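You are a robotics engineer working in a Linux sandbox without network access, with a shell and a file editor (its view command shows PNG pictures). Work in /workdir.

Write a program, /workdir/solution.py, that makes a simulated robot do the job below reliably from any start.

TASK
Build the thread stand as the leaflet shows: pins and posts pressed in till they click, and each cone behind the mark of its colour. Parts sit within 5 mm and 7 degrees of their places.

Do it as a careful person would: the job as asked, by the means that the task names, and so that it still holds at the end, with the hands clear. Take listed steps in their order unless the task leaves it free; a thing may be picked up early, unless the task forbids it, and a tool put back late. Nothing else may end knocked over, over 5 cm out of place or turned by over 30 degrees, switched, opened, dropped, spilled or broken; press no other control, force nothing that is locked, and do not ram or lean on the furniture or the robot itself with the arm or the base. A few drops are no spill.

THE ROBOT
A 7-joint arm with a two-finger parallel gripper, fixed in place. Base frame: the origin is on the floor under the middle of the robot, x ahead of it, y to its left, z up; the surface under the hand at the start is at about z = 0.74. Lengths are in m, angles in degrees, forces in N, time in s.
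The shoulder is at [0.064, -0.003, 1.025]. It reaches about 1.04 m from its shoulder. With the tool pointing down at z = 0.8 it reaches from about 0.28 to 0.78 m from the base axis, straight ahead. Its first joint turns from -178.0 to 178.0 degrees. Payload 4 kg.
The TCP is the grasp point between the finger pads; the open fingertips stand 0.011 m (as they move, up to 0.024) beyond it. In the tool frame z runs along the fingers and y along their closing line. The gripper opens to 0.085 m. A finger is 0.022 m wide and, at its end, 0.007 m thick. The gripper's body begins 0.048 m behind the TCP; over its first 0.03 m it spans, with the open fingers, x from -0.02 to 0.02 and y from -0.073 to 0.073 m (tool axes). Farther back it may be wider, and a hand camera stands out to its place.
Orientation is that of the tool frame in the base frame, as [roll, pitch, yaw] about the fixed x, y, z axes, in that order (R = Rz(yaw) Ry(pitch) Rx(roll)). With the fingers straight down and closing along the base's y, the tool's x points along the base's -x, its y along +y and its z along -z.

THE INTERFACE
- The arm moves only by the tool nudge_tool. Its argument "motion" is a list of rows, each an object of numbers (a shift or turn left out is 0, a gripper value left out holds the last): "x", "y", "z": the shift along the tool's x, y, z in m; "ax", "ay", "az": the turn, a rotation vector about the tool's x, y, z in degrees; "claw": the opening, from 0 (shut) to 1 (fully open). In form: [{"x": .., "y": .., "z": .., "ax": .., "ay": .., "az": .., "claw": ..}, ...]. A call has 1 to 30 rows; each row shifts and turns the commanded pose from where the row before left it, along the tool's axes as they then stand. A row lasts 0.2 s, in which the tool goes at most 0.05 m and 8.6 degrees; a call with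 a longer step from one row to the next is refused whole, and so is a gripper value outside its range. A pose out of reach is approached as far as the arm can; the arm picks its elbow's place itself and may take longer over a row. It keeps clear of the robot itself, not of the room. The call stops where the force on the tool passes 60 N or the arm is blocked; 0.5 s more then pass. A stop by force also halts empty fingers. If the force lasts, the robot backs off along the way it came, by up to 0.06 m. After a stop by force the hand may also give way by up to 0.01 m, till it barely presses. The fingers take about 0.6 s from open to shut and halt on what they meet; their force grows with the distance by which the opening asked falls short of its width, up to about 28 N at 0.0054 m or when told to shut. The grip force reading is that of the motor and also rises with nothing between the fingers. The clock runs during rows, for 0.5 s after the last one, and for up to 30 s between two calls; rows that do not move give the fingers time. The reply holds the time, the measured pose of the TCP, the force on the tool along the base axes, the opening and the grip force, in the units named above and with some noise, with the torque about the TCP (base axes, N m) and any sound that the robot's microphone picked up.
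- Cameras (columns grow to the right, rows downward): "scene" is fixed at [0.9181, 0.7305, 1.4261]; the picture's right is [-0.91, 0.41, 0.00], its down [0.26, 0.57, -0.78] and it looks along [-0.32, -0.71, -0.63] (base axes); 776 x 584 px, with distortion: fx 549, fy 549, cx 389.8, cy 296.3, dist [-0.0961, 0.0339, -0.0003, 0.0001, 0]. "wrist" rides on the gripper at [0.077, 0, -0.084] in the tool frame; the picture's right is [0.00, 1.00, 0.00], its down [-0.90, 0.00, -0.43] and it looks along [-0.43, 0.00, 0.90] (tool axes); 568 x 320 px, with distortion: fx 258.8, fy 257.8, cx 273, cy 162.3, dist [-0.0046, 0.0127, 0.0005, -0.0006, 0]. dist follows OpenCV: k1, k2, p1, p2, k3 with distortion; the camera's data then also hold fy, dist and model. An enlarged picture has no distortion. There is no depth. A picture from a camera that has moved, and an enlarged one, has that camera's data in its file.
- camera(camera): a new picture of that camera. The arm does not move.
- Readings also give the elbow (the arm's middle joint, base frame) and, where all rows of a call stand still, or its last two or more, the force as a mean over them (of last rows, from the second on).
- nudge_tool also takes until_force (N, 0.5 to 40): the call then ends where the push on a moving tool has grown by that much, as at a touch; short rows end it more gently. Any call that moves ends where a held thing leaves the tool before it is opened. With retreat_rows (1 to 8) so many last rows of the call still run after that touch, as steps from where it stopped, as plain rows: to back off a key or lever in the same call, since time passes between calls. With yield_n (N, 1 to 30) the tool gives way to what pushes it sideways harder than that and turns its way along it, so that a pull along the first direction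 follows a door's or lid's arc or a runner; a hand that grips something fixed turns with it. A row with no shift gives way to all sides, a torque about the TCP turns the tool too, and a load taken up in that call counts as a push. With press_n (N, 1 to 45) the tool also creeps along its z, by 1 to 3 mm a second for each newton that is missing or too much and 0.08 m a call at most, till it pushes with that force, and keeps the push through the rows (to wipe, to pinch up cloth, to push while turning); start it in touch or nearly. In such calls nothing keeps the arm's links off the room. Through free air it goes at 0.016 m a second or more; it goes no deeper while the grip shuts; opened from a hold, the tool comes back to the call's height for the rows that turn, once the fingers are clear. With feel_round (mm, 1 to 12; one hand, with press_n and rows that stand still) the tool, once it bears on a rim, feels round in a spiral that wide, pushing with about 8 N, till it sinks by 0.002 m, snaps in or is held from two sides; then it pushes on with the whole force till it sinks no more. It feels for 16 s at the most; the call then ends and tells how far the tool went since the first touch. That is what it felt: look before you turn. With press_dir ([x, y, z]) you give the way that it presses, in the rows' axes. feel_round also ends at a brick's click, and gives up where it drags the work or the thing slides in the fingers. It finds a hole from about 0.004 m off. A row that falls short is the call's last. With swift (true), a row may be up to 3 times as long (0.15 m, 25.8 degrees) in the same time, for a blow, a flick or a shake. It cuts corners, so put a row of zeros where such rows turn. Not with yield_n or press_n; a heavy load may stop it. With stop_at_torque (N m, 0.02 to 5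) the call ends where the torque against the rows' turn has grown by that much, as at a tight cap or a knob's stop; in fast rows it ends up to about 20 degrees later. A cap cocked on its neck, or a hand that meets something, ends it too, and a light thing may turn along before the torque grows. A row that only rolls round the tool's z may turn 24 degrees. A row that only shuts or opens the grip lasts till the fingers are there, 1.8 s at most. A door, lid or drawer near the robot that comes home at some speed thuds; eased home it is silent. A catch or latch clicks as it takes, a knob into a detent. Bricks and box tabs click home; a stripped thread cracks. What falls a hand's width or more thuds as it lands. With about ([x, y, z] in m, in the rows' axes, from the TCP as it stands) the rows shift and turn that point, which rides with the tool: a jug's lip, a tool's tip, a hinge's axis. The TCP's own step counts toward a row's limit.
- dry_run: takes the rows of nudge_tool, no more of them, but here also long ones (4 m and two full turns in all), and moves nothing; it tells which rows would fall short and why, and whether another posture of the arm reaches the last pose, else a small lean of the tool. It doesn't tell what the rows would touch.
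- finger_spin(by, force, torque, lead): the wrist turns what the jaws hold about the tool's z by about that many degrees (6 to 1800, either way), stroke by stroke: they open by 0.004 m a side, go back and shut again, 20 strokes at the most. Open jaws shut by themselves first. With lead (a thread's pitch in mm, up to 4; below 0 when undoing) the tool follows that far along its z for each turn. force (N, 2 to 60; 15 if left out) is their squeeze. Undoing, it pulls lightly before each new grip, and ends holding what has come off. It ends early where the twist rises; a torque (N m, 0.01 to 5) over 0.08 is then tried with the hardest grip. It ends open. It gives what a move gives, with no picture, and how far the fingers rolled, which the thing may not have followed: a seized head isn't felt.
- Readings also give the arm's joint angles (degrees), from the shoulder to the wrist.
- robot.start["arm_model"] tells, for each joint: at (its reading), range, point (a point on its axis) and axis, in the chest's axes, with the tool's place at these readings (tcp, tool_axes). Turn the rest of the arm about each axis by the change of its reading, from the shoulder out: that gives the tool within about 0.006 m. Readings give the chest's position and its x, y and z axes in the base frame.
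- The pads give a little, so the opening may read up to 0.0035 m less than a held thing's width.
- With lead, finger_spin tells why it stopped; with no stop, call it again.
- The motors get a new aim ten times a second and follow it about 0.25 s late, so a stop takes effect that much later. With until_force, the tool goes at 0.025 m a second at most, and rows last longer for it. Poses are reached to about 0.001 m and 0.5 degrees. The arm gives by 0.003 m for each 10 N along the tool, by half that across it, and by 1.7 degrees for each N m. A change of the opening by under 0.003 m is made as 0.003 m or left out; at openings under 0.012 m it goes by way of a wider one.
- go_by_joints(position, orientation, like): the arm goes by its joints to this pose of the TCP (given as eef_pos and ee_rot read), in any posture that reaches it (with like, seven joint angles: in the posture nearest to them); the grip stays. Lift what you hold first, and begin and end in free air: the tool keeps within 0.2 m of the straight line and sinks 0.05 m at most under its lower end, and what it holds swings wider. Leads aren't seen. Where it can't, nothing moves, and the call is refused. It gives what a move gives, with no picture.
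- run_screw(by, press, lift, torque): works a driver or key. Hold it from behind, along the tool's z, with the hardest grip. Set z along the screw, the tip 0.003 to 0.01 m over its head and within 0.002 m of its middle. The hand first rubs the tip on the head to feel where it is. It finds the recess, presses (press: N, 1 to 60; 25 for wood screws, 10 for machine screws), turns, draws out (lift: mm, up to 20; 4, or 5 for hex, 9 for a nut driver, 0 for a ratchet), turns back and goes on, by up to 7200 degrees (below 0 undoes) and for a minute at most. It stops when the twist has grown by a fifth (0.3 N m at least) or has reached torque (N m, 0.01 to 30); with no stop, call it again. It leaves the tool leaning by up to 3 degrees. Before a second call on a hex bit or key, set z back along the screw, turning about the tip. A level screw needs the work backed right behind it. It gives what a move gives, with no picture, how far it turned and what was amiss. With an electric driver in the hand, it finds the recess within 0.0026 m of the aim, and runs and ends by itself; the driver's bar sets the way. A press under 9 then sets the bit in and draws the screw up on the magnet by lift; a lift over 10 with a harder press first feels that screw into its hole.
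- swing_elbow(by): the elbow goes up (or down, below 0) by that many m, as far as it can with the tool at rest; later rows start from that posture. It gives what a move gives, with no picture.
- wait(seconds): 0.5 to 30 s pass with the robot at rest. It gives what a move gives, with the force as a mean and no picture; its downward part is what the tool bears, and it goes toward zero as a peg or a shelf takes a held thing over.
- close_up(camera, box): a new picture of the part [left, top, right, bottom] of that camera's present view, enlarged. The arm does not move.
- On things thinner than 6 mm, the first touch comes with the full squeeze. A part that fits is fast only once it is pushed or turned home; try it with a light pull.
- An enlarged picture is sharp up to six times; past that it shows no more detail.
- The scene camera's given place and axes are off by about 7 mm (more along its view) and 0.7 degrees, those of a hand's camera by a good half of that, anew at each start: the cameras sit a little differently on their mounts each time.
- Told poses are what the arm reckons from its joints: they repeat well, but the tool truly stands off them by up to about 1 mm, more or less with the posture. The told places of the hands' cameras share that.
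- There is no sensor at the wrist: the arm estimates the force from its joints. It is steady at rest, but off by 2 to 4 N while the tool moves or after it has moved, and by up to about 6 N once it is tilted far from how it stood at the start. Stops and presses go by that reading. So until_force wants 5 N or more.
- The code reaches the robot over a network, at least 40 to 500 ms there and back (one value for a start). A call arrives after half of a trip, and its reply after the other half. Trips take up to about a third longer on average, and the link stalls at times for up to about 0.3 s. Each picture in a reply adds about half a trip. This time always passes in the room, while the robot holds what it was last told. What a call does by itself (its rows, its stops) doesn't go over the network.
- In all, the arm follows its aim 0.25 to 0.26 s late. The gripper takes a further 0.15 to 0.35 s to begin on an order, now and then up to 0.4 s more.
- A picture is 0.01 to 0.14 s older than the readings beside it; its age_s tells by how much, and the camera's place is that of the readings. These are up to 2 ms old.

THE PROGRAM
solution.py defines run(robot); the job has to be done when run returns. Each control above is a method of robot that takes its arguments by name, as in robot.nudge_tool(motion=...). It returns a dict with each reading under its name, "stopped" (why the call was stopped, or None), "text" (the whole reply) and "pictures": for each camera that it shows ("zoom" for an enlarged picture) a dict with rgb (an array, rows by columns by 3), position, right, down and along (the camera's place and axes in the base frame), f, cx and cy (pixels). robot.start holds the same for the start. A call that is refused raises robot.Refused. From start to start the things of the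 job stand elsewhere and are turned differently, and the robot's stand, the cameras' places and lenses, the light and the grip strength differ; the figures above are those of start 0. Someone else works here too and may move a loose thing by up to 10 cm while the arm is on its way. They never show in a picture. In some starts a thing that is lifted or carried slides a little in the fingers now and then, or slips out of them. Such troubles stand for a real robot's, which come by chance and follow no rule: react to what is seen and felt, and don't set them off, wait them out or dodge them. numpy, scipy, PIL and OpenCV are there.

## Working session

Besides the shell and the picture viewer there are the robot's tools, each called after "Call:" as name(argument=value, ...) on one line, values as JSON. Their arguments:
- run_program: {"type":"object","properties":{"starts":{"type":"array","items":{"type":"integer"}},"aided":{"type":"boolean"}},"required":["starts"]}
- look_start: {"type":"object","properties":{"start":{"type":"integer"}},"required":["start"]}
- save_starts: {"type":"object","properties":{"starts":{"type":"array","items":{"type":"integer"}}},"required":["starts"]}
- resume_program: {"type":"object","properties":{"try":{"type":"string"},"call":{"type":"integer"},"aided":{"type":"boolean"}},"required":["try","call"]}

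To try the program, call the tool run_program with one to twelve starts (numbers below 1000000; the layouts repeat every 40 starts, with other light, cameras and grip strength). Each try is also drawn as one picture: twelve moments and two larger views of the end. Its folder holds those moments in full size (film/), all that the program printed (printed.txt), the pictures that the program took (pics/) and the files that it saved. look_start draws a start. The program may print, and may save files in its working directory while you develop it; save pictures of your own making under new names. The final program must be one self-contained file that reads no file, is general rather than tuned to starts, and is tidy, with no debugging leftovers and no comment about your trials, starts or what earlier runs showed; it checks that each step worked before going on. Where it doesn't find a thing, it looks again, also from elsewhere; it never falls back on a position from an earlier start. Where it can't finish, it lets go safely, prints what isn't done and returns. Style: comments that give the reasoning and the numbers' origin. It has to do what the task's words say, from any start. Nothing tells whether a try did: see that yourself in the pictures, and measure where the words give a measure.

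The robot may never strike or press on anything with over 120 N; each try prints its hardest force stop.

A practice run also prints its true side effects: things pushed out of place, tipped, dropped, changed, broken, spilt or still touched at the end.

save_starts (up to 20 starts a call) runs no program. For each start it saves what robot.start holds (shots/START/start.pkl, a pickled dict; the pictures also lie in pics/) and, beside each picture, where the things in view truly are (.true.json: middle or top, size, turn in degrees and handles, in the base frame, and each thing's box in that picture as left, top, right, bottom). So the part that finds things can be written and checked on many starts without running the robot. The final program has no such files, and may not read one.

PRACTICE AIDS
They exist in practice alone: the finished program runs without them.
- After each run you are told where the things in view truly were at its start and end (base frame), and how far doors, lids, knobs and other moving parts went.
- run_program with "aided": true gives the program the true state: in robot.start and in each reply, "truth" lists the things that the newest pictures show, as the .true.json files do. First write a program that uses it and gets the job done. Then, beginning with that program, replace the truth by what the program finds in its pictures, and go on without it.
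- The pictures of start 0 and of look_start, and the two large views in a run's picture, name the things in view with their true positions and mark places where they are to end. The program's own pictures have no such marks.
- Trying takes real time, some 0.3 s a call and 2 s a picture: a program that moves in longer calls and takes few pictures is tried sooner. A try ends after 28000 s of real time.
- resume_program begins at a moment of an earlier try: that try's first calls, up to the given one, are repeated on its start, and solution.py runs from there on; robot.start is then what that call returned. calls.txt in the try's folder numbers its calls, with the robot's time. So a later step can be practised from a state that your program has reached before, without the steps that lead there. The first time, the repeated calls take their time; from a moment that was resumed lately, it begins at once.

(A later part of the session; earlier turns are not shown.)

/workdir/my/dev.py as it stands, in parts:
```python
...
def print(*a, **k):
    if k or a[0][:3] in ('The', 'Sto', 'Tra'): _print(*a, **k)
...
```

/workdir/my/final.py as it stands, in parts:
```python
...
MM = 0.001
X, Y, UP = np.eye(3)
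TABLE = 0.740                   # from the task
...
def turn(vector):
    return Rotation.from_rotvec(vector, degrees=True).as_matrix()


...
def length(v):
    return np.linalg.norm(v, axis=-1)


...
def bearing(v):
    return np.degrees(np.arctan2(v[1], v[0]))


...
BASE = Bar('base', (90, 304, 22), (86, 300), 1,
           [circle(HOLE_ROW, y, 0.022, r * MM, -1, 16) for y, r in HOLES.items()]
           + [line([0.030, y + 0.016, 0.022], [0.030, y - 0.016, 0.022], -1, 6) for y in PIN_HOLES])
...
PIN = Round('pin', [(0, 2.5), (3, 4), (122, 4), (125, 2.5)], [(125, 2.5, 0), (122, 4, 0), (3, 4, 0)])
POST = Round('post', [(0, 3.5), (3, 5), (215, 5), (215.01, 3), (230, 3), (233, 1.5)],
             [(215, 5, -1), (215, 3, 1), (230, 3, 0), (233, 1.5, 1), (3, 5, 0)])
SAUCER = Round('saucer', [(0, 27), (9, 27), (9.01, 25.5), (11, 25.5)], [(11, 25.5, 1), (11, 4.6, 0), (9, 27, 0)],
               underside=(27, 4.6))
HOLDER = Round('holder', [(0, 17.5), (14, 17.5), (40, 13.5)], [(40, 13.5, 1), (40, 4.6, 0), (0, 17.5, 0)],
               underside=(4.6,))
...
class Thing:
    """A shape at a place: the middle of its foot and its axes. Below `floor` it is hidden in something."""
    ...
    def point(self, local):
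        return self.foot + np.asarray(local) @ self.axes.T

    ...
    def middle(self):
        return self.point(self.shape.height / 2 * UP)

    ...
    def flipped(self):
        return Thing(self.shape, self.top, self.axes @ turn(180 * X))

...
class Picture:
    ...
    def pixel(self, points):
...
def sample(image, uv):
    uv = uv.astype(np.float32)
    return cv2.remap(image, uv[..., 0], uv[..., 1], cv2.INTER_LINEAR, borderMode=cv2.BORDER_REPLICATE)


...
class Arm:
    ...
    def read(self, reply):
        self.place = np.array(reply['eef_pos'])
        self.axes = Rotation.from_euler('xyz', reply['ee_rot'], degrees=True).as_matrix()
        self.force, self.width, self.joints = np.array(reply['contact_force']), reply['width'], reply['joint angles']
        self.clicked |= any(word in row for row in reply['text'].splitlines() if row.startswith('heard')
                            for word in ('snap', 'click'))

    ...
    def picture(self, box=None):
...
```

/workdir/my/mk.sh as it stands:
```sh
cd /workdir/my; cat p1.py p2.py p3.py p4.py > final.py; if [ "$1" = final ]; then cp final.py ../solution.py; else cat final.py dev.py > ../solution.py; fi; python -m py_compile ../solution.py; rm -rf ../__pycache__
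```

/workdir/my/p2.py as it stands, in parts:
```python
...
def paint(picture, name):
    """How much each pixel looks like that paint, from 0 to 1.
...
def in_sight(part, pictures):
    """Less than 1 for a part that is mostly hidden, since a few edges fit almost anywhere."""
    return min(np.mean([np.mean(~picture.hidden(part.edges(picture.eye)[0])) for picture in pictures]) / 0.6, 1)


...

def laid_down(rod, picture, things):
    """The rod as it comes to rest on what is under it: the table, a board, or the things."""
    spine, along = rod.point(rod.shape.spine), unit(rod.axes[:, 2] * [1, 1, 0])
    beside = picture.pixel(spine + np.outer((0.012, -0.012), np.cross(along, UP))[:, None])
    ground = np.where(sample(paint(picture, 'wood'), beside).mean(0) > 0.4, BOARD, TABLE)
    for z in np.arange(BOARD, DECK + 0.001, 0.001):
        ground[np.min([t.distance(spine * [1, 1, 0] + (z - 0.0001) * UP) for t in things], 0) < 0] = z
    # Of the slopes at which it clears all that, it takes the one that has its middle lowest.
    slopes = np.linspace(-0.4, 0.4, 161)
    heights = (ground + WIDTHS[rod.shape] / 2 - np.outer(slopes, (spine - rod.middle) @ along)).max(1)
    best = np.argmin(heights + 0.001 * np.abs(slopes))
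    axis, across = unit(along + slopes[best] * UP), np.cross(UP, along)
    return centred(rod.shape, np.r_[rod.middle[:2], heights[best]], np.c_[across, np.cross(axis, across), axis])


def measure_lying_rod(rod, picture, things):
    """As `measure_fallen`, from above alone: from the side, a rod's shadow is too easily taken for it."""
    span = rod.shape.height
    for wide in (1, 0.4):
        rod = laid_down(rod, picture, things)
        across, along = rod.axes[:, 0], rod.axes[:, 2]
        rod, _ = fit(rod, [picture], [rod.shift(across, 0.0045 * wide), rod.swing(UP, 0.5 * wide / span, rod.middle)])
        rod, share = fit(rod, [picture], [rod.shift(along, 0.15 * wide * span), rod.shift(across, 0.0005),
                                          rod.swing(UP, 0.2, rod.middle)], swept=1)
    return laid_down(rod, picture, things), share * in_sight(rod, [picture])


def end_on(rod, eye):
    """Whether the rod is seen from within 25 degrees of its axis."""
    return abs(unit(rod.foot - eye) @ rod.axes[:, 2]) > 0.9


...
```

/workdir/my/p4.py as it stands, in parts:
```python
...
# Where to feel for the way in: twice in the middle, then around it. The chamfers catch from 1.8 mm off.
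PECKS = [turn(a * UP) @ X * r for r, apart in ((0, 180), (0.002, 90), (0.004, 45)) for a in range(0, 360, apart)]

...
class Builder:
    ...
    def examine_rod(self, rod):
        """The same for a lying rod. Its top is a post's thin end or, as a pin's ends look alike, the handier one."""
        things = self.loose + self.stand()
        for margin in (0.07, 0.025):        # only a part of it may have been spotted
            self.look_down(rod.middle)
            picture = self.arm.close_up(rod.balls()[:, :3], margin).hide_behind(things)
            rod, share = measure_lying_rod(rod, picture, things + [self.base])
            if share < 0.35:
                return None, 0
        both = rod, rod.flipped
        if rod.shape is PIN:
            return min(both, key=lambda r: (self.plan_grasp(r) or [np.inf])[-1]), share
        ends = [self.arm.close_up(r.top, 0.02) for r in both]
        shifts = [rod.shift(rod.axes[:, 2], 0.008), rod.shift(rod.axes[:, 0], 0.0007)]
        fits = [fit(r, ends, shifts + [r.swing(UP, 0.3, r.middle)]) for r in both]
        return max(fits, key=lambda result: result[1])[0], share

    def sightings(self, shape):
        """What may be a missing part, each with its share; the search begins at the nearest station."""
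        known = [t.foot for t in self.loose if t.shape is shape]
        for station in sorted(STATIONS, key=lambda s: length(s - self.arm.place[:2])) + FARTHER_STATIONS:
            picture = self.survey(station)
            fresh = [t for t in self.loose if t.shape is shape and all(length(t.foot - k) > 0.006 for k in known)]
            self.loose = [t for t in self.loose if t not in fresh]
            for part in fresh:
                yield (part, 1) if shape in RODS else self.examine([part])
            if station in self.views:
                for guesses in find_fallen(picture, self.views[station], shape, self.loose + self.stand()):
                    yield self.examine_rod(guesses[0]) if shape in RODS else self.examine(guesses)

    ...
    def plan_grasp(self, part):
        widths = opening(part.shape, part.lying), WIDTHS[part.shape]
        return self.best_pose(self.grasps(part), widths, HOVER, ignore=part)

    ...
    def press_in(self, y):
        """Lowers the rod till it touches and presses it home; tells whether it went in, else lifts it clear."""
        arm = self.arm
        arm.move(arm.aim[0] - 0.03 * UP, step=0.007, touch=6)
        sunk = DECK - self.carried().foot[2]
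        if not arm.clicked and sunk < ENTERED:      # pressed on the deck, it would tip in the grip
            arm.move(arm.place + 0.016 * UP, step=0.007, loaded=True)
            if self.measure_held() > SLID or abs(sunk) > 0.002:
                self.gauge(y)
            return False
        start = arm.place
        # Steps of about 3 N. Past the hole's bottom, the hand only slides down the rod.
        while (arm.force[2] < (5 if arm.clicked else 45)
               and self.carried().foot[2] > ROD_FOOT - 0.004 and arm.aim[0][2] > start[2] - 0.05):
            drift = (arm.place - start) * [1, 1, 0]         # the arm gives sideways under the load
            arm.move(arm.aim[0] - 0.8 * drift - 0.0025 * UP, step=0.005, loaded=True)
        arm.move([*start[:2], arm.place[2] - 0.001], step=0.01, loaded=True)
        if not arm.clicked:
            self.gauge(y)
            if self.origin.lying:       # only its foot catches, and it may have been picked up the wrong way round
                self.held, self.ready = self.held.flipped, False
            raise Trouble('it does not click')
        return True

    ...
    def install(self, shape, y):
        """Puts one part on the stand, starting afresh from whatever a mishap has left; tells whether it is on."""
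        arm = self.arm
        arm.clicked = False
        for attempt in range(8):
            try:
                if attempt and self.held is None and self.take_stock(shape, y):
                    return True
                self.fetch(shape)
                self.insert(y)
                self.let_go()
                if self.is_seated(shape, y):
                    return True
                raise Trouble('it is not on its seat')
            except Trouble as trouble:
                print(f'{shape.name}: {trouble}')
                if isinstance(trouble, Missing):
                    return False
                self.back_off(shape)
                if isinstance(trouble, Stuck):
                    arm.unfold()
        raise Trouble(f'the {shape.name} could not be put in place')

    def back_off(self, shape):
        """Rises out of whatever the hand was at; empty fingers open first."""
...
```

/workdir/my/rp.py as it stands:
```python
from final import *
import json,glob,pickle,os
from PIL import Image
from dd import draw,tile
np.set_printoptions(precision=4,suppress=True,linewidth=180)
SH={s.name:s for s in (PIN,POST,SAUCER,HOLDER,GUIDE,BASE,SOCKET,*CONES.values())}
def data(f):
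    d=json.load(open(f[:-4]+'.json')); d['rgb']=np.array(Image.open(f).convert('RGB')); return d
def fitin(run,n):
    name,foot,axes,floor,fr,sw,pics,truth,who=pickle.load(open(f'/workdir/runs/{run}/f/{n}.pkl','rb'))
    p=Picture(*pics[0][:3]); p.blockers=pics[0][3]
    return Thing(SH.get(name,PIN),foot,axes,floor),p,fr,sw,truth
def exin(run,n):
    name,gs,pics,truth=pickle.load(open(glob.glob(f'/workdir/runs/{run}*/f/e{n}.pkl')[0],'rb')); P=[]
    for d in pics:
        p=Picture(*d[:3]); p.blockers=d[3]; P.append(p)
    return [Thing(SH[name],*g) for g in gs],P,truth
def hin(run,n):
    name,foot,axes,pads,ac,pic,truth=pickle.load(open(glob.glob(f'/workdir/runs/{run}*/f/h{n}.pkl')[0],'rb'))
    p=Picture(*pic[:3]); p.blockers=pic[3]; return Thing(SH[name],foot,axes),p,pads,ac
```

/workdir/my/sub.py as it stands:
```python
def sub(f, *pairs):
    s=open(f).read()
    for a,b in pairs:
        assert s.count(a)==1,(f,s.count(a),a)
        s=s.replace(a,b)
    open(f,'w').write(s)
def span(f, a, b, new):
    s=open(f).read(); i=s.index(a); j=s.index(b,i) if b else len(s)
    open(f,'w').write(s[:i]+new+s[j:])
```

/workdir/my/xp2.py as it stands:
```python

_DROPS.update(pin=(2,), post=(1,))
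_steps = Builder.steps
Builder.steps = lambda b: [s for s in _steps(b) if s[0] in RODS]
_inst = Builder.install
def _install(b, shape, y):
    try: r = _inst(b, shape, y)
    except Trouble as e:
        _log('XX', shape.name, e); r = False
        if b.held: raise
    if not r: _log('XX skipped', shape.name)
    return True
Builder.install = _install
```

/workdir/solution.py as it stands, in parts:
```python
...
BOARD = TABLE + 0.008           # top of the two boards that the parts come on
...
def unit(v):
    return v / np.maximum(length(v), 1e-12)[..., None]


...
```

```bash
cd /workdir/my; for s in 9 7 2; do echo == $s; grep -a 'find_hole\|check_base\| take \|snap' /workdir/runs/034_start$s/log.txt | awk '$1>100' | cut -c1-130 | grep -A3 't0 -45\|t0 15' | grep -av '^--' | head -16; done; awk '$1>=488 && $1<=590' /workdir/runs/034_start9/log.txt | grep -a 'touch' | awk '{printf "%s%s%s ", $5,$6,$7}'
```

```text
== 9
  124 c80 take True yaw 15 t0 15 w 0.0076 [1.1, 58.1, -38.0, 53.5, 37.3, 62.8, -18.1] cpu 0.6
  178 c117 take True yaw 70 t0 -45 w 0.0076 [-27.0, 58.6, -17.2, 75.0, -39.0, 53.3, 114.0] cpu 0.7
  191 c122  f49 check_base base q 0.73 [ 0.685  -0.0102  0.74  ] d [-0.7 -1.   0. ] lean 0.0 err [ 0.  -0.2  0. ] tilt 0
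  191 c123  f50 find_hole hole q 0.97 [ 0.6807 -0.0067  0.7576] d [-0.3  3.6 -4.4] lean 0.0 
  220 c148    .  ['heard: snap'] [0.6813, -0.0318, 0.8397] F [-3.3, 0.4, 7.9] w 0.0076
  243 c162 take True yaw 15 t0 15 w 0.0076 [31.5, 31.9, 15.7, 98.1, -11.6, 36.5, 4.4] cpu 0.7
  248 c166  f59 check_base base q 0.74 [ 0.6858 -0.0092  0.74  ] d [0.8 1.  0. ] lean 0.0 err [0.8 0.8 0. ] tilt 0
  248 c167  f60 find_hole hole q 0.97 [ 0.6811 -0.0875  0.7604] d [-0.7 -0.3 -1.6] lean 0.0 
  259 c175    .  ['heard: snap'] [0.6806, -0.0876, 0.8501] F [0.3, -1.5, 6.7] w 0.0076
  361 c237 take True yaw -90 t0 -45 w 0.0101 [32.2, 59.6, 19.4, 77.1, 28.1, 64.5, -126.4] cpu 0.6
  376 c242  f81 check_base base q 0.84 [ 0.6842 -0.0081  0.74  ] d [-1.6  1.1  0. ] lean 0.0 err [-0.8  1.9  0. ] tilt 0
  376 c243  f82 find_hole hole q 0.00 [0.6804 0.1269 0.762 ] d [0. 0. 0.] lean 0.0 
  462 c294 take True yaw 90 t0 -45 w 0.0095 [-26.3, 59.7, -5.1, 74.8, -38.1, 71.2, 134.4] cpu 0.5
  471 c298  f90 check_base base q 0.82 [ 0.6842 -0.0083  0.74  ] d [ 0.  -0.2  0. ] lean 0.0 err [-0.8  1.7  0. ] tilt 0
  471 c299  f91 find_hole hole q 0.00 [0.6805 0.1267 0.762 ] d [0. 0. 0.] lean 0.0 
  593 c408  f108 check_base base q 0.83 [ 0.6838 -0.0079  0.74  ] d [-0.4  0.5  0. ] lean 0.0 err [-1.2  2.1  0. ] tilt 0
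== 7
  121 c82 take True yaw 15 t0 15 w 0.0076 [-3.1, 47.5, -39.7, 78.1, 39.1, 51.8, -29.2] cpu 0.6
  193 c140 !! take the fingers did not close on it [ 0.5688 -0.6575  0.7697] [-60.8, 66.3, -12.5, 66.6, 11.5, 3.6, 4.1]
  290 c210 take True yaw 15 t0 15 w 0.0076 [8.8, 33.4, -17.9, 97.0, 19.5, 37.5, -21.8] cpu 0.7
  294 c214  f104 check_base base q 0.89 [ 0.6888 -0.0123  0.74  ] d [-0.6  0.1  0. ] lean 0.0 err [-1.2 -2.3  0. ] tilt 0
  294 c215  f105 find_hole hole q 1.00 [ 0.6843 -0.0127  0.7603] d [-0.5 -0.4 -1.7] lean 0.0 
  308 c227    .  ['heard: snap'] [0.6854, -0.0111, 0.8483] F [0.7, -0.3, 7.2] w 0.0076
  445 c322 take True yaw -90 t0 -45 w 0.0076 [32.4, 59.8, 20.0, 76.5, 27.3, 64.5, -125.3] cpu 0.7
  452 c326  f164 check_base base q 0.71 [ 0.6875 -0.0114  0.74  ] d [-1.3  0.9  0. ] lean 0.0 err [-2.5 -1.4  0. ] tilt 0
  452 c327  f165 find_hole hole q 0.91 [ 0.6856 -0.0867  0.7592] d [ 1.9  2.8 -2.8] lean 0.0 
  617 c460 take True yaw 32 t0 -45 w 0.0076 [-38.3, 49.7, -20.2, 101.0, -75.4, 23.1, 129.1] cpu 0.7
  628 c464  f198 check_base base q 0.77 [ 0.6872 -0.0112  0.74  ] d [-0.3  0.3  0. ] lean 0.0 err [-2.8 -1.2  0. ] tilt 0
  628 c465  f199 find_hole hole q 0.94 [ 0.6854 -0.0864  0.759 ] d [ 2.   2.8 -3. ] lean 0.0 
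  649 c483    .  ['heard: snap'] [0.6722, -0.104, 0.822] F [-0.7, 0.4, 9.6] w 0.0076
  789 c577 take True yaw -87 t0 -45 w 0.0096 [34.5, 53.9, 10.0, 90.2, 36.9, 62.6, -138.9] cpu 0.5
  804 c582  f252 check_base base q 0.76 [ 0.6896 -0.0124  0.74  ] d [ 2.3 -1.2  0. ] lean 0.0 err [-0.4 -2.4  0. ] tilt 0
  804 c583  f253 find_hole hole q 0.00 [0.6861 0.1226 0.762 ] d [0. 0. 0.] lean 0.0 
== 2
  136 c84 take True yaw 15 t0 15 w 0.0077 [1.6, 57.2, -35.5, 54.7, 35.2, 61.1, -17.9] cpu 0.7
  195 c123 take True yaw 16 t0 -45 w 0.0080 [-22.2, 53.3, -14.1, 83.2, -22.7, 16.6, 53.2] cpu 0.6
  203 c126  f44 check_base base q 0.82 [ 0.6847 -0.0104  0.74  ] d [ 0.2 -0.1  0. ] lean 0.0 err [-0.3 -0.4  0. ] tilt 0
  203 c127  f45 find_hole hole q 0.97 [ 0.6806 -0.0078  0.7589] d [-0.2  2.6 -3.1] lean 0.0 
  284 c177 take True yaw 90 t0 -45 w 0.0077 [-29.9, 57.8, -11.8, 81.4, -34.6, 65.2, 133.4] cpu 0.6
  296 c181  f53 check_base base q 0.86 [ 0.6846 -0.0109  0.74  ] d [-0.1 -0.5  0. ] lean 0.0 err [-0.4 -0.9  0. ] tilt 0
  296 c182  f54 find_hole hole q 0.97 [ 0.6811 -0.0076  0.759 ] d [ 0.5  3.3 -3. ] lean 0.0 
  319 c199    .  ['heard: snap'] [0.677, -0.0325, 0.8033] F [-0.5, 2.9, 7.4] w 0.0077
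  344 c213 take True yaw 15 t0 15 w 0.0077 [38.5, 32.8, 26.5, 99.0, -22.2, 37.4, 13.5] cpu 0.6
  350 c217  f62 check_base base q 0.75 [ 0.6841 -0.0107  0.74  ] d [-0.5  0.3  0. ] lean 0.0 err [-0.9 -0.7  0. ] tilt 0
  350 c218  f63 find_hole hole q 1.00 [ 0.6796 -0.0886  0.7601] d [-0.2  0.  -1.9] lean 0.0 
  364 c229    .  ['heard: snap'] [0.6789, -0.0884, 0.8503] F [-0.1, 3.5, 7.4] w 0.0077
[0.6771,0.1469,0.8871] [0.6779,0.1478,0.8871] [0.6795,0.1475,0.8873] [0.677,0.149,0.8869] [0.6757,0.1478,0.8867] [0.6779,0.1458,0.8865] [0.6814,0.1472,0.8866] [0.6801,0.1506,0.8868] [0.6771,0.1512,0.8867] [0.6749,0.1508,0.8869] [0.6733,0.1474,0.8867] [0.6739,0.1455,0.8865] [0.6774,0.1439,0.8865] [0.6804,0.1452,0.8865] 
```

```bash
cd /workdir/my; cat > ed17.py <<'E'
from sub import sub as _s, span
sub = lambda f, a, b: _s(f, (a, b))
span('p4.py', "        both = rod, rod.flipped\n", "    def sightings(", '''        if rod.shape is POST:
            return turned_to_tip(rod, picture), share
        return min(rod, rod.flipped, key=lambda r: (self.plan_grasp(r) or [np.inf])[-1]), share

''')
sub('p2.py', 'def end_on(', '''def turned_to_tip(post, picture):
    """The lying post, slid onto the black shank in the picture and with its top where a tip stands out of that."""
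    places = np.stack(np.meshgrid(np.arange(-6, 7), 0, np.arange(-45, 278), indexing='ij'), -1)[:, 0] * MM
    light = sample(picture.log, picture.pixel(post.point(places))).mean(2)      # across it by along it, in mm
    start = 15 + np.argmin(np.convolve(light[3:-3, 15:-15].mean(0), np.ones(215), 'valid'))
    before, after = light[:, start - 14:start - 3], light[:, start + 218:start + 229]
    if after.std(0).mean() > before.std(0).mean():
        return Thing(POST, post.point(places[6, start]), post.axes)
    return Thing(POST, post.point(places[6, start + 215]), post.flipped.axes)


def end_on(''')
sub('p4.py', """PECKS = [turn(a * UP) @ X * r for r, apart in ((0, 180), (0.002, 90), (0.004, 45)) for a in range(0, 360, apart)]""",
 """PECKS = [turn(a * UP) @ X * r * MM for r, apart in ((0, 180), (2, 90), (4, 45), (6.5, 30)) for a in range(0, 360, apart)]""")
sub('p4.py', """                self.held, self.ready = self.held.flipped, False
""", """                self.held = self.held.flipped
""")
sub('p4.py', """                self.back_off(shape)
""", """                self.back_off(shape)
                if self.held and self.origin.lying:     # the fingertips hold it poorly, so it is taken afresh
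                    self.ready = False
""")
E
python ed17.py; sh mk.sh
cat > d22.py <<'E'
from rp import *
from multiprocessing import Pool
import re,sys
N={'spool pin':PIN,'tall post':POST,'felted saucer':SAUCER,'cone holder':HOLDER,'thread stand base':BASE}
def one(a):
    run,n=a; G,P,tr=exin(run,n); sh=G[0].shape
    if not G[0].lying: return
    things=[Thing(BASE,[.688,-.01,TABLE])]
    t,q=measure_lying_rod(G[0],P[0],things)
    T=[k for k in tr if N.get(k['name']) is sh and 45<k['tilt']<135]
    if not T or q<.65: return
    k=min(T,key=lambda k:length(t.middle-k['centre']))
    if length(t.middle-k['centre'])>.025: return
    o=[]
    for r in (t,t.flipped):
        r=turned_to_tip(r,P[0]); o.append('%.0f b%.0f l%.0f'%((r.middle-k['centre'])@r.axes[:,2]*1e3,bearing(r.axes[:,2]),r.lean))
    return '%s:%d %s /%d'%(run[1:3]+'_'+run[9:],n,' | '.join(o),k['tilt'])
J=[]
for d in sorted(glob.glob('/workdir/runs/03[023]_*')+glob.glob('/workdir/runs/*_start13[67]')):
    for m in re.finditer(r' e(\d+) examine post \w+ ([\d. ]+?) 3 \[',open(d+'/log.txt',errors='ignore').read()): J.append((os.path.basename(d),int(m[1])))
print('\n'.join(r for r in Pool().map(one,J) if r))
E
python d22.py
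```

```text
21_136:211 1 b87 l87 | 2 b87 l87 /87
21_136:221 1 b87 l87 | 2 b87 l87 /87
21_136:309 0 b87 l87 | 1 b87 l87 /87
21_136:355 1 b87 l87 | 2 b87 l87 /87
21_136:374 1 b87 l87 | 2 b87 l87 /87
21_136:443 1 b87 l87 | 2 b87 l87 /87
21_136:508 0 b87 l87 | 1 b87 l87 /87
21_136:536 1 b87 l87 | 2 b87 l87 /87
21_136:545 1 b87 l87 | 2 b87 l87 /87
21_136:603 0 b87 l87 | 1 b87 l87 /87
21_136:612 1 b87 l87 | 2 b87 l87 /87
21_136:639 0 b87 l87 | 1 b87 l87 /87
21_136:648 1 b87 l87 | 2 b87 l87 /87
21_136:700 1 b87 l87 | 2 b87 l87 /87
21_136:707 1 b87 l87 | 2 b87 l87 /87
21_137:290 -1 b91 l93 | 0 b91 l93 /93
21_137:306 -1 b91 l93 | 0 b91 l93 /93
21_137:308 -13 b-89 l88 | -14 b-89 l88 /93
21_137:350 -2 b91 l93 | -1 b91 l93 /93
21_137:356 -1 b91 l93 | 0 b91 l93 /93
21_137:428 -1 b91 l92 | 0 b91 l92 /93
21_137:460 -1 b91 l93 | -0 b91 l93 /93
21_137:469 -1 b91 l93 | -0 b91 l93 /93
21_137:500 -1 b91 l93 | 0 b91 l93 /93
21_137:501 -27 b-89 l87 | -27 b-89 l87 /93
21_137:509 -1 b91 l93 | -0 b91 l93 /93
21_137:523 -0 b91 l93 | 1 b91 l93 /93
21_137:559 -1 b91 l93 | 0 b91 l93 /93
21_137:561 -30 b-89 l88 | -30 b-89 l88 /93
21_137:573 -0 b91 l93 | 1 b91 l93 /93
21_137:582 -1 b91 l93 | 0 b91 l93 /93
21_137:620 -1 b91 l93 | -0 b91 l93 /93
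21_137:629 -0 b91 l93 | 1 b91 l93 /93
21_137:685 -1 b91 l92 | 0 b91 l92 /93
21_137:687 -11 b-89 l88 | -12 b-89 l88 /93
21_137:704 -1 b91 l93 | -0 b91 l93 /93
21_137:752 -0 b91 l93 | 1 b91 l93 /93
21_137:761 -1 b91 l93 | -0 b91 l93 /93
21_137:775 -0 b91 l93 | 1 b91 l93 /93
21_137:813 -1 b91 l93 | 0 b91 l93 /93
21_137:822 -1 b91 l93 | 0 b91 l93 /93
21_137:834 1 b91 l93 | 2 b91 l93 /93
32_7:90 -2 b80 l96 | -1 b80 l96 /96
32_7:125 -3 b80 l96 | -2 b80 l96 /96
33_2:177 44 b-169 l90 | 43 b-169 l90 /90
33_3:108 -2 b63 l87 | -1 b63 l87 /86
33_5:73 -1 b170 l93 | 0 b170 l93 /93
33_5:163 19 b-10 l87 | 18 b-10 l87 /93
33_5:181 -1 b170 l93 | 0 b170 l93 /93
33_5:246 -1 b170 l93 | 0 b170 l93 /93
33_7:69 -1 b103 l93 | -0 b103 l93 /94
33_7:91 -2 b103 l93 | -1 b103 l93 /94
33_7:164 -1 b103 l93 | -0 b103 l93 /94
33_7:187 -2 b103 l93 | -1 b103 l93 /94
33_7:234 -2 b103 l93 | -1 b103 l93 /94
33_7:248 -2 b103 l93 | -1 b103 l93 /94
33_7:262 -2 b103 l93 | -1 b103 l93 /94
33_7:283 -2 b103 l93 | -1 b103 l93 /94
33_7:298 -8 b-77 l87 | -9 b-77 l87 /94
33_7:341 -1 b103 l93 | 0 b103 l93 /94
```

```bash
cd /workdir/my; cat xp1.py; sh mk.sh; cat xp2.py >> ../solution.py; python smoke.py
```

```text
_DROPS.update(pin=(2, 3), saucer=(1, 2, 3), holder=(1, 2, 3), cone=(1, 2, 3), post=(1, 2), guide=(1,))
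def _install(b, shape, y):
    _S['b'] = b; b.arm.clicked = False
    try:
        b.fetch(shape); b.insert(y); b.let_go(); return True
    except Trouble as e:
        _log('XX', shape.name, e, b.arm.place); at = b.arm.place
        if b.arm.holding: b.arm.grip(0.06); b.held = None
        b.back_off(shape)
        pics = []
        for st in sorted(STATIONS, key=lambda s: length(s - at[:2]))[:2]:
            p = b.view_from(st); pics.append((p.data, p.mount_, p.white_, p.blockers, _S['truth']))
        _S['k'] = _S.get('k', 0) + 1
        pickle.dump((shape.name, at, pics, [(t.shape.name, t.foot, t.axes, t.floor) for t in b.loose + b.stand() + [b.base]]), open('drop%d.pkl' % _S['k'], 'wb'))
def _build(b):
    _S['b'] = b
    b.arm.unfold(); first = b.find_base(); b.leaflet = find_leaflet(b.arm.picture(), b.base); b.calibrate(first)
    for station in STATIONS[::-1][:2]: b.survey(station)
    b.draw_base_near(); b.to_do = b.steps()
    while b.to_do:
        try:
            if _install(b, *b.to_do[0]): b.built.append(b.to_do[0])
        except Trouble as e: _log('YY', e); b.arm.unfold()
        b.to_do.pop(0)
Builder.build = _build
Stopped, because the base was not found. Not in place: everything.
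```

Call:
run_program(starts=[9,11,14], aided=true)

```text
start 9: the program ran to its end; ended at 327 s after 224 calls; force stops 0; side effects: none; picture: runs/035_start9/film.png
truly, at the start (base frame, m): thread stand base middle [0.75, -0.01, 0.751], turned 90.0 degrees; felted saucer middle [0.75, -0.225, 0.753], turned 90.0 degrees; cone holder middle [0.75, 0.247, 0.768], turned 90.0 degrees; red overlocker cone middle [0.66, 0.327, 0.803], turned 90.0 degrees; felted saucer middle [0.66, -0.225, 0.753], turned 90.0 degrees; cone holder middle [0.66, 0.247, 0.768], turned 90.0 degrees; yellow overlocker cone middle [0.57, 0.327, 0.803], turned 90.0 degrees; felted saucer middle [0.57, -0.225, 0.753], turned 90.0 degrees; cone holder middle [0.57, 0.247, 0.768], turned 90.0 degrees; blue overlocker cone middle [0.75, 0.327, 0.803], turned 90.0 degrees; thread guide middle [0.66, -0.365, 0.761], turned 180.0 degrees; spool pin middle [0.75, 0.187, 0.81], turned 90.0 degrees; spool pin middle [0.66, 0.187, 0.81], turned 90.0 degrees; spool pin middle [0.57, 0.187, 0.81], turned 90.0 degrees; tall post middle [0.69, -0.305, 0.864], turned 90.0 degrees; tall post middle [0.59, -0.305, 0.864], turned 90.0 degrees
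truly, at the end (base frame, m): thread stand base middle [0.688, -0.01, 0.751], turned 90.0 degrees; felted saucer middle [0.75, -0.225, 0.753], turned 90.0 degrees; cone holder middle [0.75, 0.247, 0.768], turned 90.0 degrees; red overlocker cone middle [0.66, 0.327, 0.803], turned 90.0 degrees; felted saucer middle [0.66, -0.225, 0.753], turned 90.0 degrees; cone holder middle [0.66, 0.247, 0.768], turned 90.0 degrees; yellow overlocker cone middle [0.57, 0.327, 0.803], turned 90.0 degrees; felted saucer middle [0.57, -0.225, 0.753], turned 90.0 degrees; cone holder middle [0.57, 0.247, 0.768], turned 90.0 degrees; blue overlocker cone middle [0.75, 0.327, 0.803], turned 90.0 degrees; thread guide middle [0.66, -0.365, 0.761], turned 180.0 degrees; spool pin middle [0.684, -0.01, 0.811], turned 75.0 degrees; spool pin middle [0.685, 0.068, 0.811], turned 76.0 degrees; spool pin middle [0.684, -0.088, 0.811], turned 75.0 degrees; tall post middle [0.684, -0.145, 0.865], turned 120.0 degrees; tall post middle [0.685, 0.125, 0.865], turned 115.0 degrees
The thread stand is built.

start 11: the program ran to its end; ended at 392 s after 263 calls; force stops 0; side effects: none; picture: runs/035_start11/film.png
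truly, at the start (base frame, m): thread stand base middle [0.772, -0.008, 0.751], turned 94.0 degrees; felted saucer middle [0.75, -0.225, 0.753], turned 90.0 degrees; cone holder middle [0.75, 0.247, 0.768], turned 90.0 degrees; red overlocker cone middle [0.66, 0.327, 0.803], turned 90.0 degrees; felted saucer middle [0.66, -0.225, 0.753], turned 90.0 degrees; cone holder middle [0.66, 0.247, 0.768], turned 90.0 degrees; yellow overlocker cone middle [0.57, 0.327, 0.803], turned 90.0 degrees; felted saucer middle [0.57, -0.225, 0.753], turned 90.0 degrees; cone holder middle [0.57, 0.247, 0.768], turned 90.0 degrees; blue overlocker cone middle [0.75, 0.327, 0.803], turned 90.0 degrees; thread guide middle [0.66, -0.365, 0.761], turned 180.0 degrees; spool pin middle [0.75, 0.187, 0.81], turned 90.0 degrees; spool pin middle [0.66, 0.187, 0.81], turned 90.0 degrees; spool pin middle [0.57, 0.187, 0.81], turned 90.0 degrees; tall post middle [0.69, -0.305, 0.864], turned 90.0 degrees; tall post middle [0.59, -0.305, 0.864], turned 90.0 degrees
truly, at the end (base frame, m): thread stand base middle [0.689, -0.009, 0.751], turned 90.0 degrees; felted saucer middle [0.75, -0.225, 0.753], turned 90.0 degrees; cone holder middle [0.75, 0.247, 0.768], turned 90.0 degrees; red overlocker cone middle [0.66, 0.327, 0.803], turned 90.0 degrees; felted saucer middle [0.66, -0.225, 0.753], turned 90.0 degrees; cone holder middle [0.66, 0.247, 0.768], turned 90.0 degrees; yellow overlocker cone middle [0.57, 0.327, 0.803], turned 90.0 degrees; felted saucer middle [0.57, -0.225, 0.753], turned 90.0 degrees; cone holder middle [0.57, 0.247, 0.768], turned 90.0 degrees; blue overlocker cone middle [0.75, 0.327, 0.803], turned 90.0 degrees; thread guide middle [0.66, -0.365, 0.761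], turned -180.0 degrees; spool pin middle [0.736, 0.173, 0.82], turned 92.0 degrees; spool pin middle [0.685, 0.069, 0.811], turned 75.0 degrees; spool pin middle [0.685, -0.009, 0.811], turned 75.0 degrees; tall post middle [0.684, -0.144, 0.865], turned 120.0 degrees; tall post middle [0.685, 0.126, 0.865], turned 111.0 degrees
The thread stand is built.

start 14: the program ran to its end; ended at 403 s after 248 calls; force stops 0; side effects: none; picture: runs/035_start14/film.png
truly, at the start (base frame, m): thread stand base middle [0.75, -0.01, 0.751], turned 90.0 degrees; felted saucer middle [0.75, -0.225, 0.753], turned 90.0 degrees; cone holder middle [0.756, 0.254, 0.768], turned 90.0 degrees; red overlocker cone middle [0.666, 0.334, 0.803], turned 90.0 degrees; felted saucer middle [0.66, -0.225, 0.753], turned 90.0 degrees; cone holder middle [0.666, 0.254, 0.768], turned 90.0 degrees; yellow overlocker cone middle [0.576, 0.334, 0.803], turned 90.0 degrees; felted saucer middle [0.57, -0.225, 0.753], turned 90.0 degrees; cone holder middle [0.576, 0.254, 0.768], turned 90.0 degrees; blue overlocker cone middle [0.756, 0.334, 0.803], turned 90.0 degrees; thread guide middle [0.66, -0.365, 0.761], turned 180.0 degrees; spool pin middle [0.756, 0.194, 0.81], turned 90.0 degrees; spool pin middle [0.666, 0.194, 0.81], turned 90.0 degrees; spool pin middle [0.576, 0.194, 0.81], turned 90.0 degrees; tall post middle [0.69, -0.305, 0.864], turned 90.0 degrees; tall post middle [0.59, -0.305, 0.864], turned 90.0 degrees
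truly, at the end (base frame, m): thread stand base middle [0.689, -0.01, 0.751], turned 90.0 degrees; felted saucer middle [0.75, -0.225, 0.753], turned 90.0 degrees; cone holder middle [0.756, 0.254, 0.768], turned 90.0 degrees; red overlocker cone middle [0.666, 0.334, 0.803], turned 90.0 degrees; felted saucer middle [0.66, -0.225, 0.753], turned 90.0 degrees; cone holder middle [0.666, 0.254, 0.768], turned 90.0 degrees; yellow overlocker cone middle [0.576, 0.334, 0.803], turned 90.0 degrees; felted saucer middle [0.57, -0.225, 0.753], turned 90.0 degrees; cone holder middle [0.576, 0.254, 0.768], turned 90.0 degrees; blue overlocker cone middle [0.756, 0.334, 0.803], turned 90.0 degrees; thread guide middle [0.66, -0.365, 0.761], turned 180.0 degrees; spool pin middle [0.685, 0.068, 0.811], turned 75.0 degrees; spool pin middle [0.685, -0.01, 0.811], turned 74.0 degrees; spool pin middle [0.684, -0.088, 0.812], turned 75.0 degrees; tall post middle [0.684, -0.145, 0.865], turned 120.0 degrees; tall post middle [0.686, 0.125, 0.865], turned 113.0 degrees
The thread stand is built.
```

```bash
cd /workdir/my; for s in 9 11 14; do echo == $s; grep -a '!!\|examine.* True\|put_down\| take \|INJECTED\|XX\|look_for\|~moved' /workdir/runs/035_start$s/log.txt | grep -av 'snap\|take True yaw 15 t0 15\|t0 20\|slipped' | cut -c1-140 | sed 's/ cpu.*//; s/  \. INJECTED.*tool/DROP/' | head -22; done; grep -a 'examine_socket\|measure_rod' /workdir/runs/035_start11/log.txt | awk '$1>120 && $1<260' | grep -a '\[0.7[345]' | head -9 | cut -c1-150
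```

```text
== 9
  131 c82  DROP  [0.7501, 0.1879, 0.9921] F [-0.8, -0.3, -1.3] w 0.0
  137 c87 look_for pin [0.7496 0.1873 0.8105]
  238 c157  DROP  [0.5905, -0.3047, 1.0162] F [0.3, -1.2, -2.3] w 0.0
  243 c166 look_for post [ 0.5817 -0.3015  0.8641]
== 11
  131 c83  DROP  [0.7489, 0.1879, 0.9974] F [-0.8, -1.1, -1.0] w 0.0
  153 c99 examine_rod True 0.49 [ 0.6427 -0.3579  0.767 ] lean 90 err [ -42.3 -426.9  -44. ] tilt 0
  158 c103 examine_rod True 0.52 [ 0.7462 -0.358   0.767 ] lean 90 err [  61.2 -427.   -44. ] tilt 0
  164 c107 examine_rod True 0.68 [ 0.5795 -0.3537  0.767 ] lean 90 err [-105.5 -422.7  -44. ] tilt 0
  164 c107 look_for pin [ 0.5795 -0.3537  0.767 ]
  224 c150 examine_rod True 0.48 [ 0.6417 -0.3582  0.767 ] lean 90 err [ -43.3 -349.2  -44. ] tilt 0
  228 c154 examine_rod True 0.48 [ 0.7198 -0.3579  0.767 ] lean 90 err [  34.8 -348.9  -44. ] tilt 0
  288 c192 look_for pin [ 0.6417 -0.3582  0.767 ]
  288 c192 XX skipped pin
  304 c201  DROP  [0.5882, -0.3054, 1.0174] F [-0.1, 0.0, -2.1] w 0.0
  310 c207 look_for post [ 0.5899 -0.3049  0.8645]
== 14
  144 c84  DROP  [0.6659, 0.1921, 0.9458] F [-0.4, 0.1, -0.8] w 0.0
  149 c89 look_for pin [0.6659 0.1928 0.8105]
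  258 c160  DROP  [0.6365, -0.0339, 1.0167] F [-1.3, -0.2, -0.7] w 0.0
  274 c174 examine_rod True 0.81 [0.6157 0.0446 0.745 ] lean 90 err [-1.3 -1.4  0. ] tilt 90
  274 c174 look_for post [0.6157 0.0446 0.745 ]
  292 c184 take True yaw -86 t0 -45 w 0.0096 [27.3, 63.0, -4.6, 66.1, 44.5, 79.7, -136.0]
  136 c88  f36 examine_socket socket q 0.74 [0.7491 0.188  0.748 ] d [-0.1 -0.2  0. ] lean 0.0 
  136 c88  f37 measure_rod pin q 0.21 [0.749  0.1872 0.748 ] d [ 1.6  9.2 -0.4] lean 4.7 err [13.9 19.2 -9.7] tilt 20
  136 c88  f38 measure_rod post q 0.11 [0.7493 0.1883 0.748 ] d [-5.  -6.9 -0.2] lean 2.2 err [ 56.7 489.7   0.4] tilt 0
  143 c93  f43 examine_socket socket q 0.28 [0.7303 0.3123 0.748 ] d [8.8 8.  0. ] lean 0.0 
  143 c94  f44 examine_socket socket q 0.62 [0.7498 0.1878 0.748 ] d [ 0.6 -0.3  0. ] lean 0.0 
  143 c94  f45 measure_rod pin q 0.17 [0.7496 0.1873 0.748 ] d [ 0.9  6.  -0.2] lean 3.0 err [14.1 17.5 -9.6] tilt 20
  143 c94  f46 measure_rod post q 0.08 [0.75   0.1875 0.748 ] d [-6.2  4.7 -0.1] lean 2.0 err [ 56.8 495.    0.4] tilt 0
  213 c143  f60 examine_socket socket q 0.28 [0.733 0.309 0.748] d [11.7  6.4  0. ] lean 0.0 
  213 c145  f64 examine_socket socket q 0.66 [0.7489 0.1866 0.748 ] d [-0.8 -1.1  0. ] lean 0.0 
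```

```bash
cd /workdir/my; cat > d23.py <<'E'
from rp import *
from multiprocessing import Pool
import re,sys
N={'spool pin':PIN,'tall post':POST}
def one(a):
    run,n=a; G,P,tr=exin(run,n); sh=G[0].shape
    if not G[0].lying: return
    things=[Thing(BASE,[.688,-.01,TABLE])]; p=P[0]
    t,q=measure_lying_rod(G[0],p,things)
    if q<.45: return
    T=[k for k in tr if N.get(k['name']) is sh and 45<k['tilt']<135]
    true=bool(T) and min(length(t.middle-k['centre']) for k in T)<.03
    one,other=sample(p.log,p.pixel(t.point(sh.spine)+np.outer((.012,-.012),t.axes[:,0])[:,None])); d=one-other
    return true,round(float(np.median(length(d-d.mean(1,keepdims=True)))),2),round(float(np.median(np.abs(d.mean(1)))),2),round(float(q),2),'%s:%d'%(run[1:3]+'_'+run[9:],n),t.middle[:2].round(2)
J=[]
for d in sorted(glob.glob('/workdir/runs/03[023]_*')+glob.glob('/workdir/runs/*_start13[678]')):
    for m in re.finditer(r' e(\d+) examine (post|pin) ',open(d+'/log.txt',errors='ignore').read()): J.append((os.path.basename(d),int(m[1])))
R=sorted((r for r in Pool().map(one,J) if r),key=lambda r:r[:2])
T=[r for r in R if r[0]]; print(len(T),'true, worst',*T[-5:],sep='\n')
F=[r for r in R if not r[0]]; print(len(F),'false',' '.join('%s/%s/%s@%s'%(*r[1:4],r[5][1]) for r in F))
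E
time python d23.py
```

```text
108
true, worst
(np.True_, 0.05, 0.14, 0.9, '32_3:58', array([ 0.7 , -0.07]))
(np.True_, 0.06, 0.28, 0.8, '30_5:49', array([0.72, 0.15]))
(np.True_, 0.12, 0.38, 0.94, '30_2:49', array([0.72, 0.08]))
(np.True_, 0.12, 0.37, 0.95, '30_2:172', array([0.72, 0.08]))
(np.True_, 0.13, 0.47, 0.88, '33_2:177', array([0.77, 0.17]))
106 false 0.01/0.09/0.6@-0.06 0.01/0.09/0.61@-0.2 0.01/0.07/0.59@-0.06 0.01/0.1/0.66@-0.06 0.01/0.06/0.62@-0.2 0.01/0.07/0.59@-0.06 0.01/0.07/0.6@-0.2 0.01/0.09/0.65@-0.06 0.01/0.09/0.63@-0.06 0.01/0.1/0.61@-0.06 0.01/0.09/0.64@-0.2 0.01/0.07/0.62@-0.05 0.01/0.1/0.57@-0.05 0.01/0.08/0.59@-0.06 0.01/0.1/0.63@-0.2 0.01/0.06/0.55@-0.05 0.01/0.08/0.57@-0.05 0.01/0.09/0.64@-0.06 0.01/0.06/0.64@-0.2 0.01/0.08/0.59@-0.06 0.01/0.06/0.59@-0.05 0.01/0.07/0.6@-0.05 0.01/0.06/0.61@-0.05 0.01/0.01/0.46@0.26 0.01/0.11/0.65@-0.07 0.01/0.1/0.64@-0.07 0.01/0.06/0.59@-0.04 0.01/0.11/0.61@-0.06 0.01/0.09/0.6@-0.2 0.01/0.09/0.59@-0.06 0.01/0.07/0.62@-0.2 0.01/0.07/0.51@-0.03 0.01/0.17/0.56@-0.03 0.02/0.13/0.53@0.19 0.02/0.12/0.55@0.19 0.02/0.76/0.5@0.03 0.02/0.12/0.53@0.19 0.02/0.61/0.54@0.03 0.02/0.11/0.47@0.22 0.02/0.08/0.62@-0.2 0.02/0.08/0.61@-0.2 0.02/0.08/0.63@-0.2 0.02/0.05/0.56@-0.65 0.02/0.09/0.48@-0.07 0.03/0.59/0.55@0.02 0.03/0.59/0.51@0.02 0.03/0.71/0.51@0.03 0.03/0.12/0.5@0.2 0.03/0.72/0.51@0.03 0.03/0.11/0.47@0.21 0.03/0.69/0.53@0.06 0.03/0.11/0.51@0.2 0.03/0.71/0.49@0.03 0.03/0.11/0.49@0.21 0.03/0.6/0.54@0.03 0.03/0.1/0.54@-0.65 0.03/0.06/0.59@-0.64 0.03/0.08/0.49@-0.68 0.03/0.11/0.5@-0.3 0.03/0.09/0.53@-0.3 0.03/0.22/0.79@-0.12 0.03/0.16/0.74@-0.11 0.03/0.16/0.73@-0.11 0.03/0.2/0.77@-0.11 0.03/0.13/0.69@-0.1 0.04/0.13/0.55@0.19 0.04/0.58/0.52@0.03 0.04/0.07/0.55@-0.65 0.04/0.08/0.46@-0.65 0.04/0.09/0.5@-0.3 0.04/0.08/0.61@-0.06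 0.04/0.2/0.67@-0.1 0.04/0.2/0.75@-0.12 0.04/0.22/0.61@-0.27 0.04/0.22/0.61@-0.27 0.04/0.21/0.57@-0.26 0.05/0.1/0.54@-0.65 0.05/0.5/0.55@0.13 0.05/0.09/0.55@-0.65 0.05/0.22/0.65@-0.21 0.05/0.18/0.81@-0.12 0.11/0.63/0.52@0.06 0.13/0.7/0.53@0.05 0.23/0.05/0.5@-0.34 0.29/0.23/0.56@0.16 0.3/0.24/0.53@0.16 0.33/0.43/0.58@-0.19 0.35/0.27/0.51@0.23 0.35/0.41/0.57@-0.35 0.36/0.67/0.57@-0.18 0.38/0.4/0.56@0.17 0.38/0.14/0.62@0.17 0.4/0.27/0.71@-0.36 0.41/0.2/0.51@-0.35 0.41/0.26/0.59@-0.35 0.41/0.23/0.63@-0.35 0.42/0.28/0.46@-0.35 0.48/0.44/0.51@-0.35 0.49/0.41/0.78@-0.35 0.49/0.29/0.65@-0.35 0.5/0.36/0.5@-0.35 0.5/0.44/0.66@-0.35 0.5/0.42/0.48@-0.35 0.52/0.37/0.61@-0.36 0.53/0.34/0.5@-0.36 0.55/0.4/0.72@-0.36
real	2m48.174s
user	5m29.736s
sys	0m3.501s
```

```bash
cd /workdir/my; cat > ed18.py <<'E'
from sub import sub as _s, span
sub = lambda f, a, b: _s(f, (a, b))
sub('p2.py', '''def laid_down(rod, picture, things):''', '''def beside(rod, picture):
    """The pixels along both sides of a lying rod, 12 mm from its axis."""
    across = unit(np.cross(rod.axes[:, 2], UP))
    return picture.pixel(rod.point(rod.shape.spine) + np.outer((0.012, -0.012), across)[:, None])


def laid_down(rod, picture, things):''')
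sub('p2.py', '''    beside = picture.pixel(spine + np.outer((0.012, -0.012), np.cross(along, UP))[:, None])
    ground = np.where(sample(paint(picture, 'wood'), beside).mean(0) > 0.4, BOARD, TABLE)
''', '''    ground = np.where(sample(paint(picture, 'wood'), beside(rod, picture)).mean(0) > 0.4, BOARD, TABLE)
''')
sub('p2.py', '''    return laid_down(rod, picture, things), share * in_sight(rod, [picture])
''', '''    step = np.subtract(*sample(picture.log, beside(rod, picture)))
    border = np.median(length(step - step.mean(1, keepdims=True))) > 0.2        # between two paints, so no rod
    return laid_down(rod, picture, things), 0 if border else share * in_sight(rod, [picture])
''')
E
python ed18.py; sh mk.sh; cat > xp4.py <<'E'

_DROPS.update(saucer=(2,), holder=(2,), cone=(2,), guide=(1,))
E
cat xp4.py >> ../solution.py; python smoke.py; python d22.py | tail -3
```

```text
Stopped, because the base was not found. Not in place: everything.
33_7:283 -2 b103 l93 | -1 b103 l93 /94
33_7:298 -8 b-77 l87 | -9 b-77 l87 /94
33_7:341 -1 b103 l93 | 0 b103 l93 /94
```

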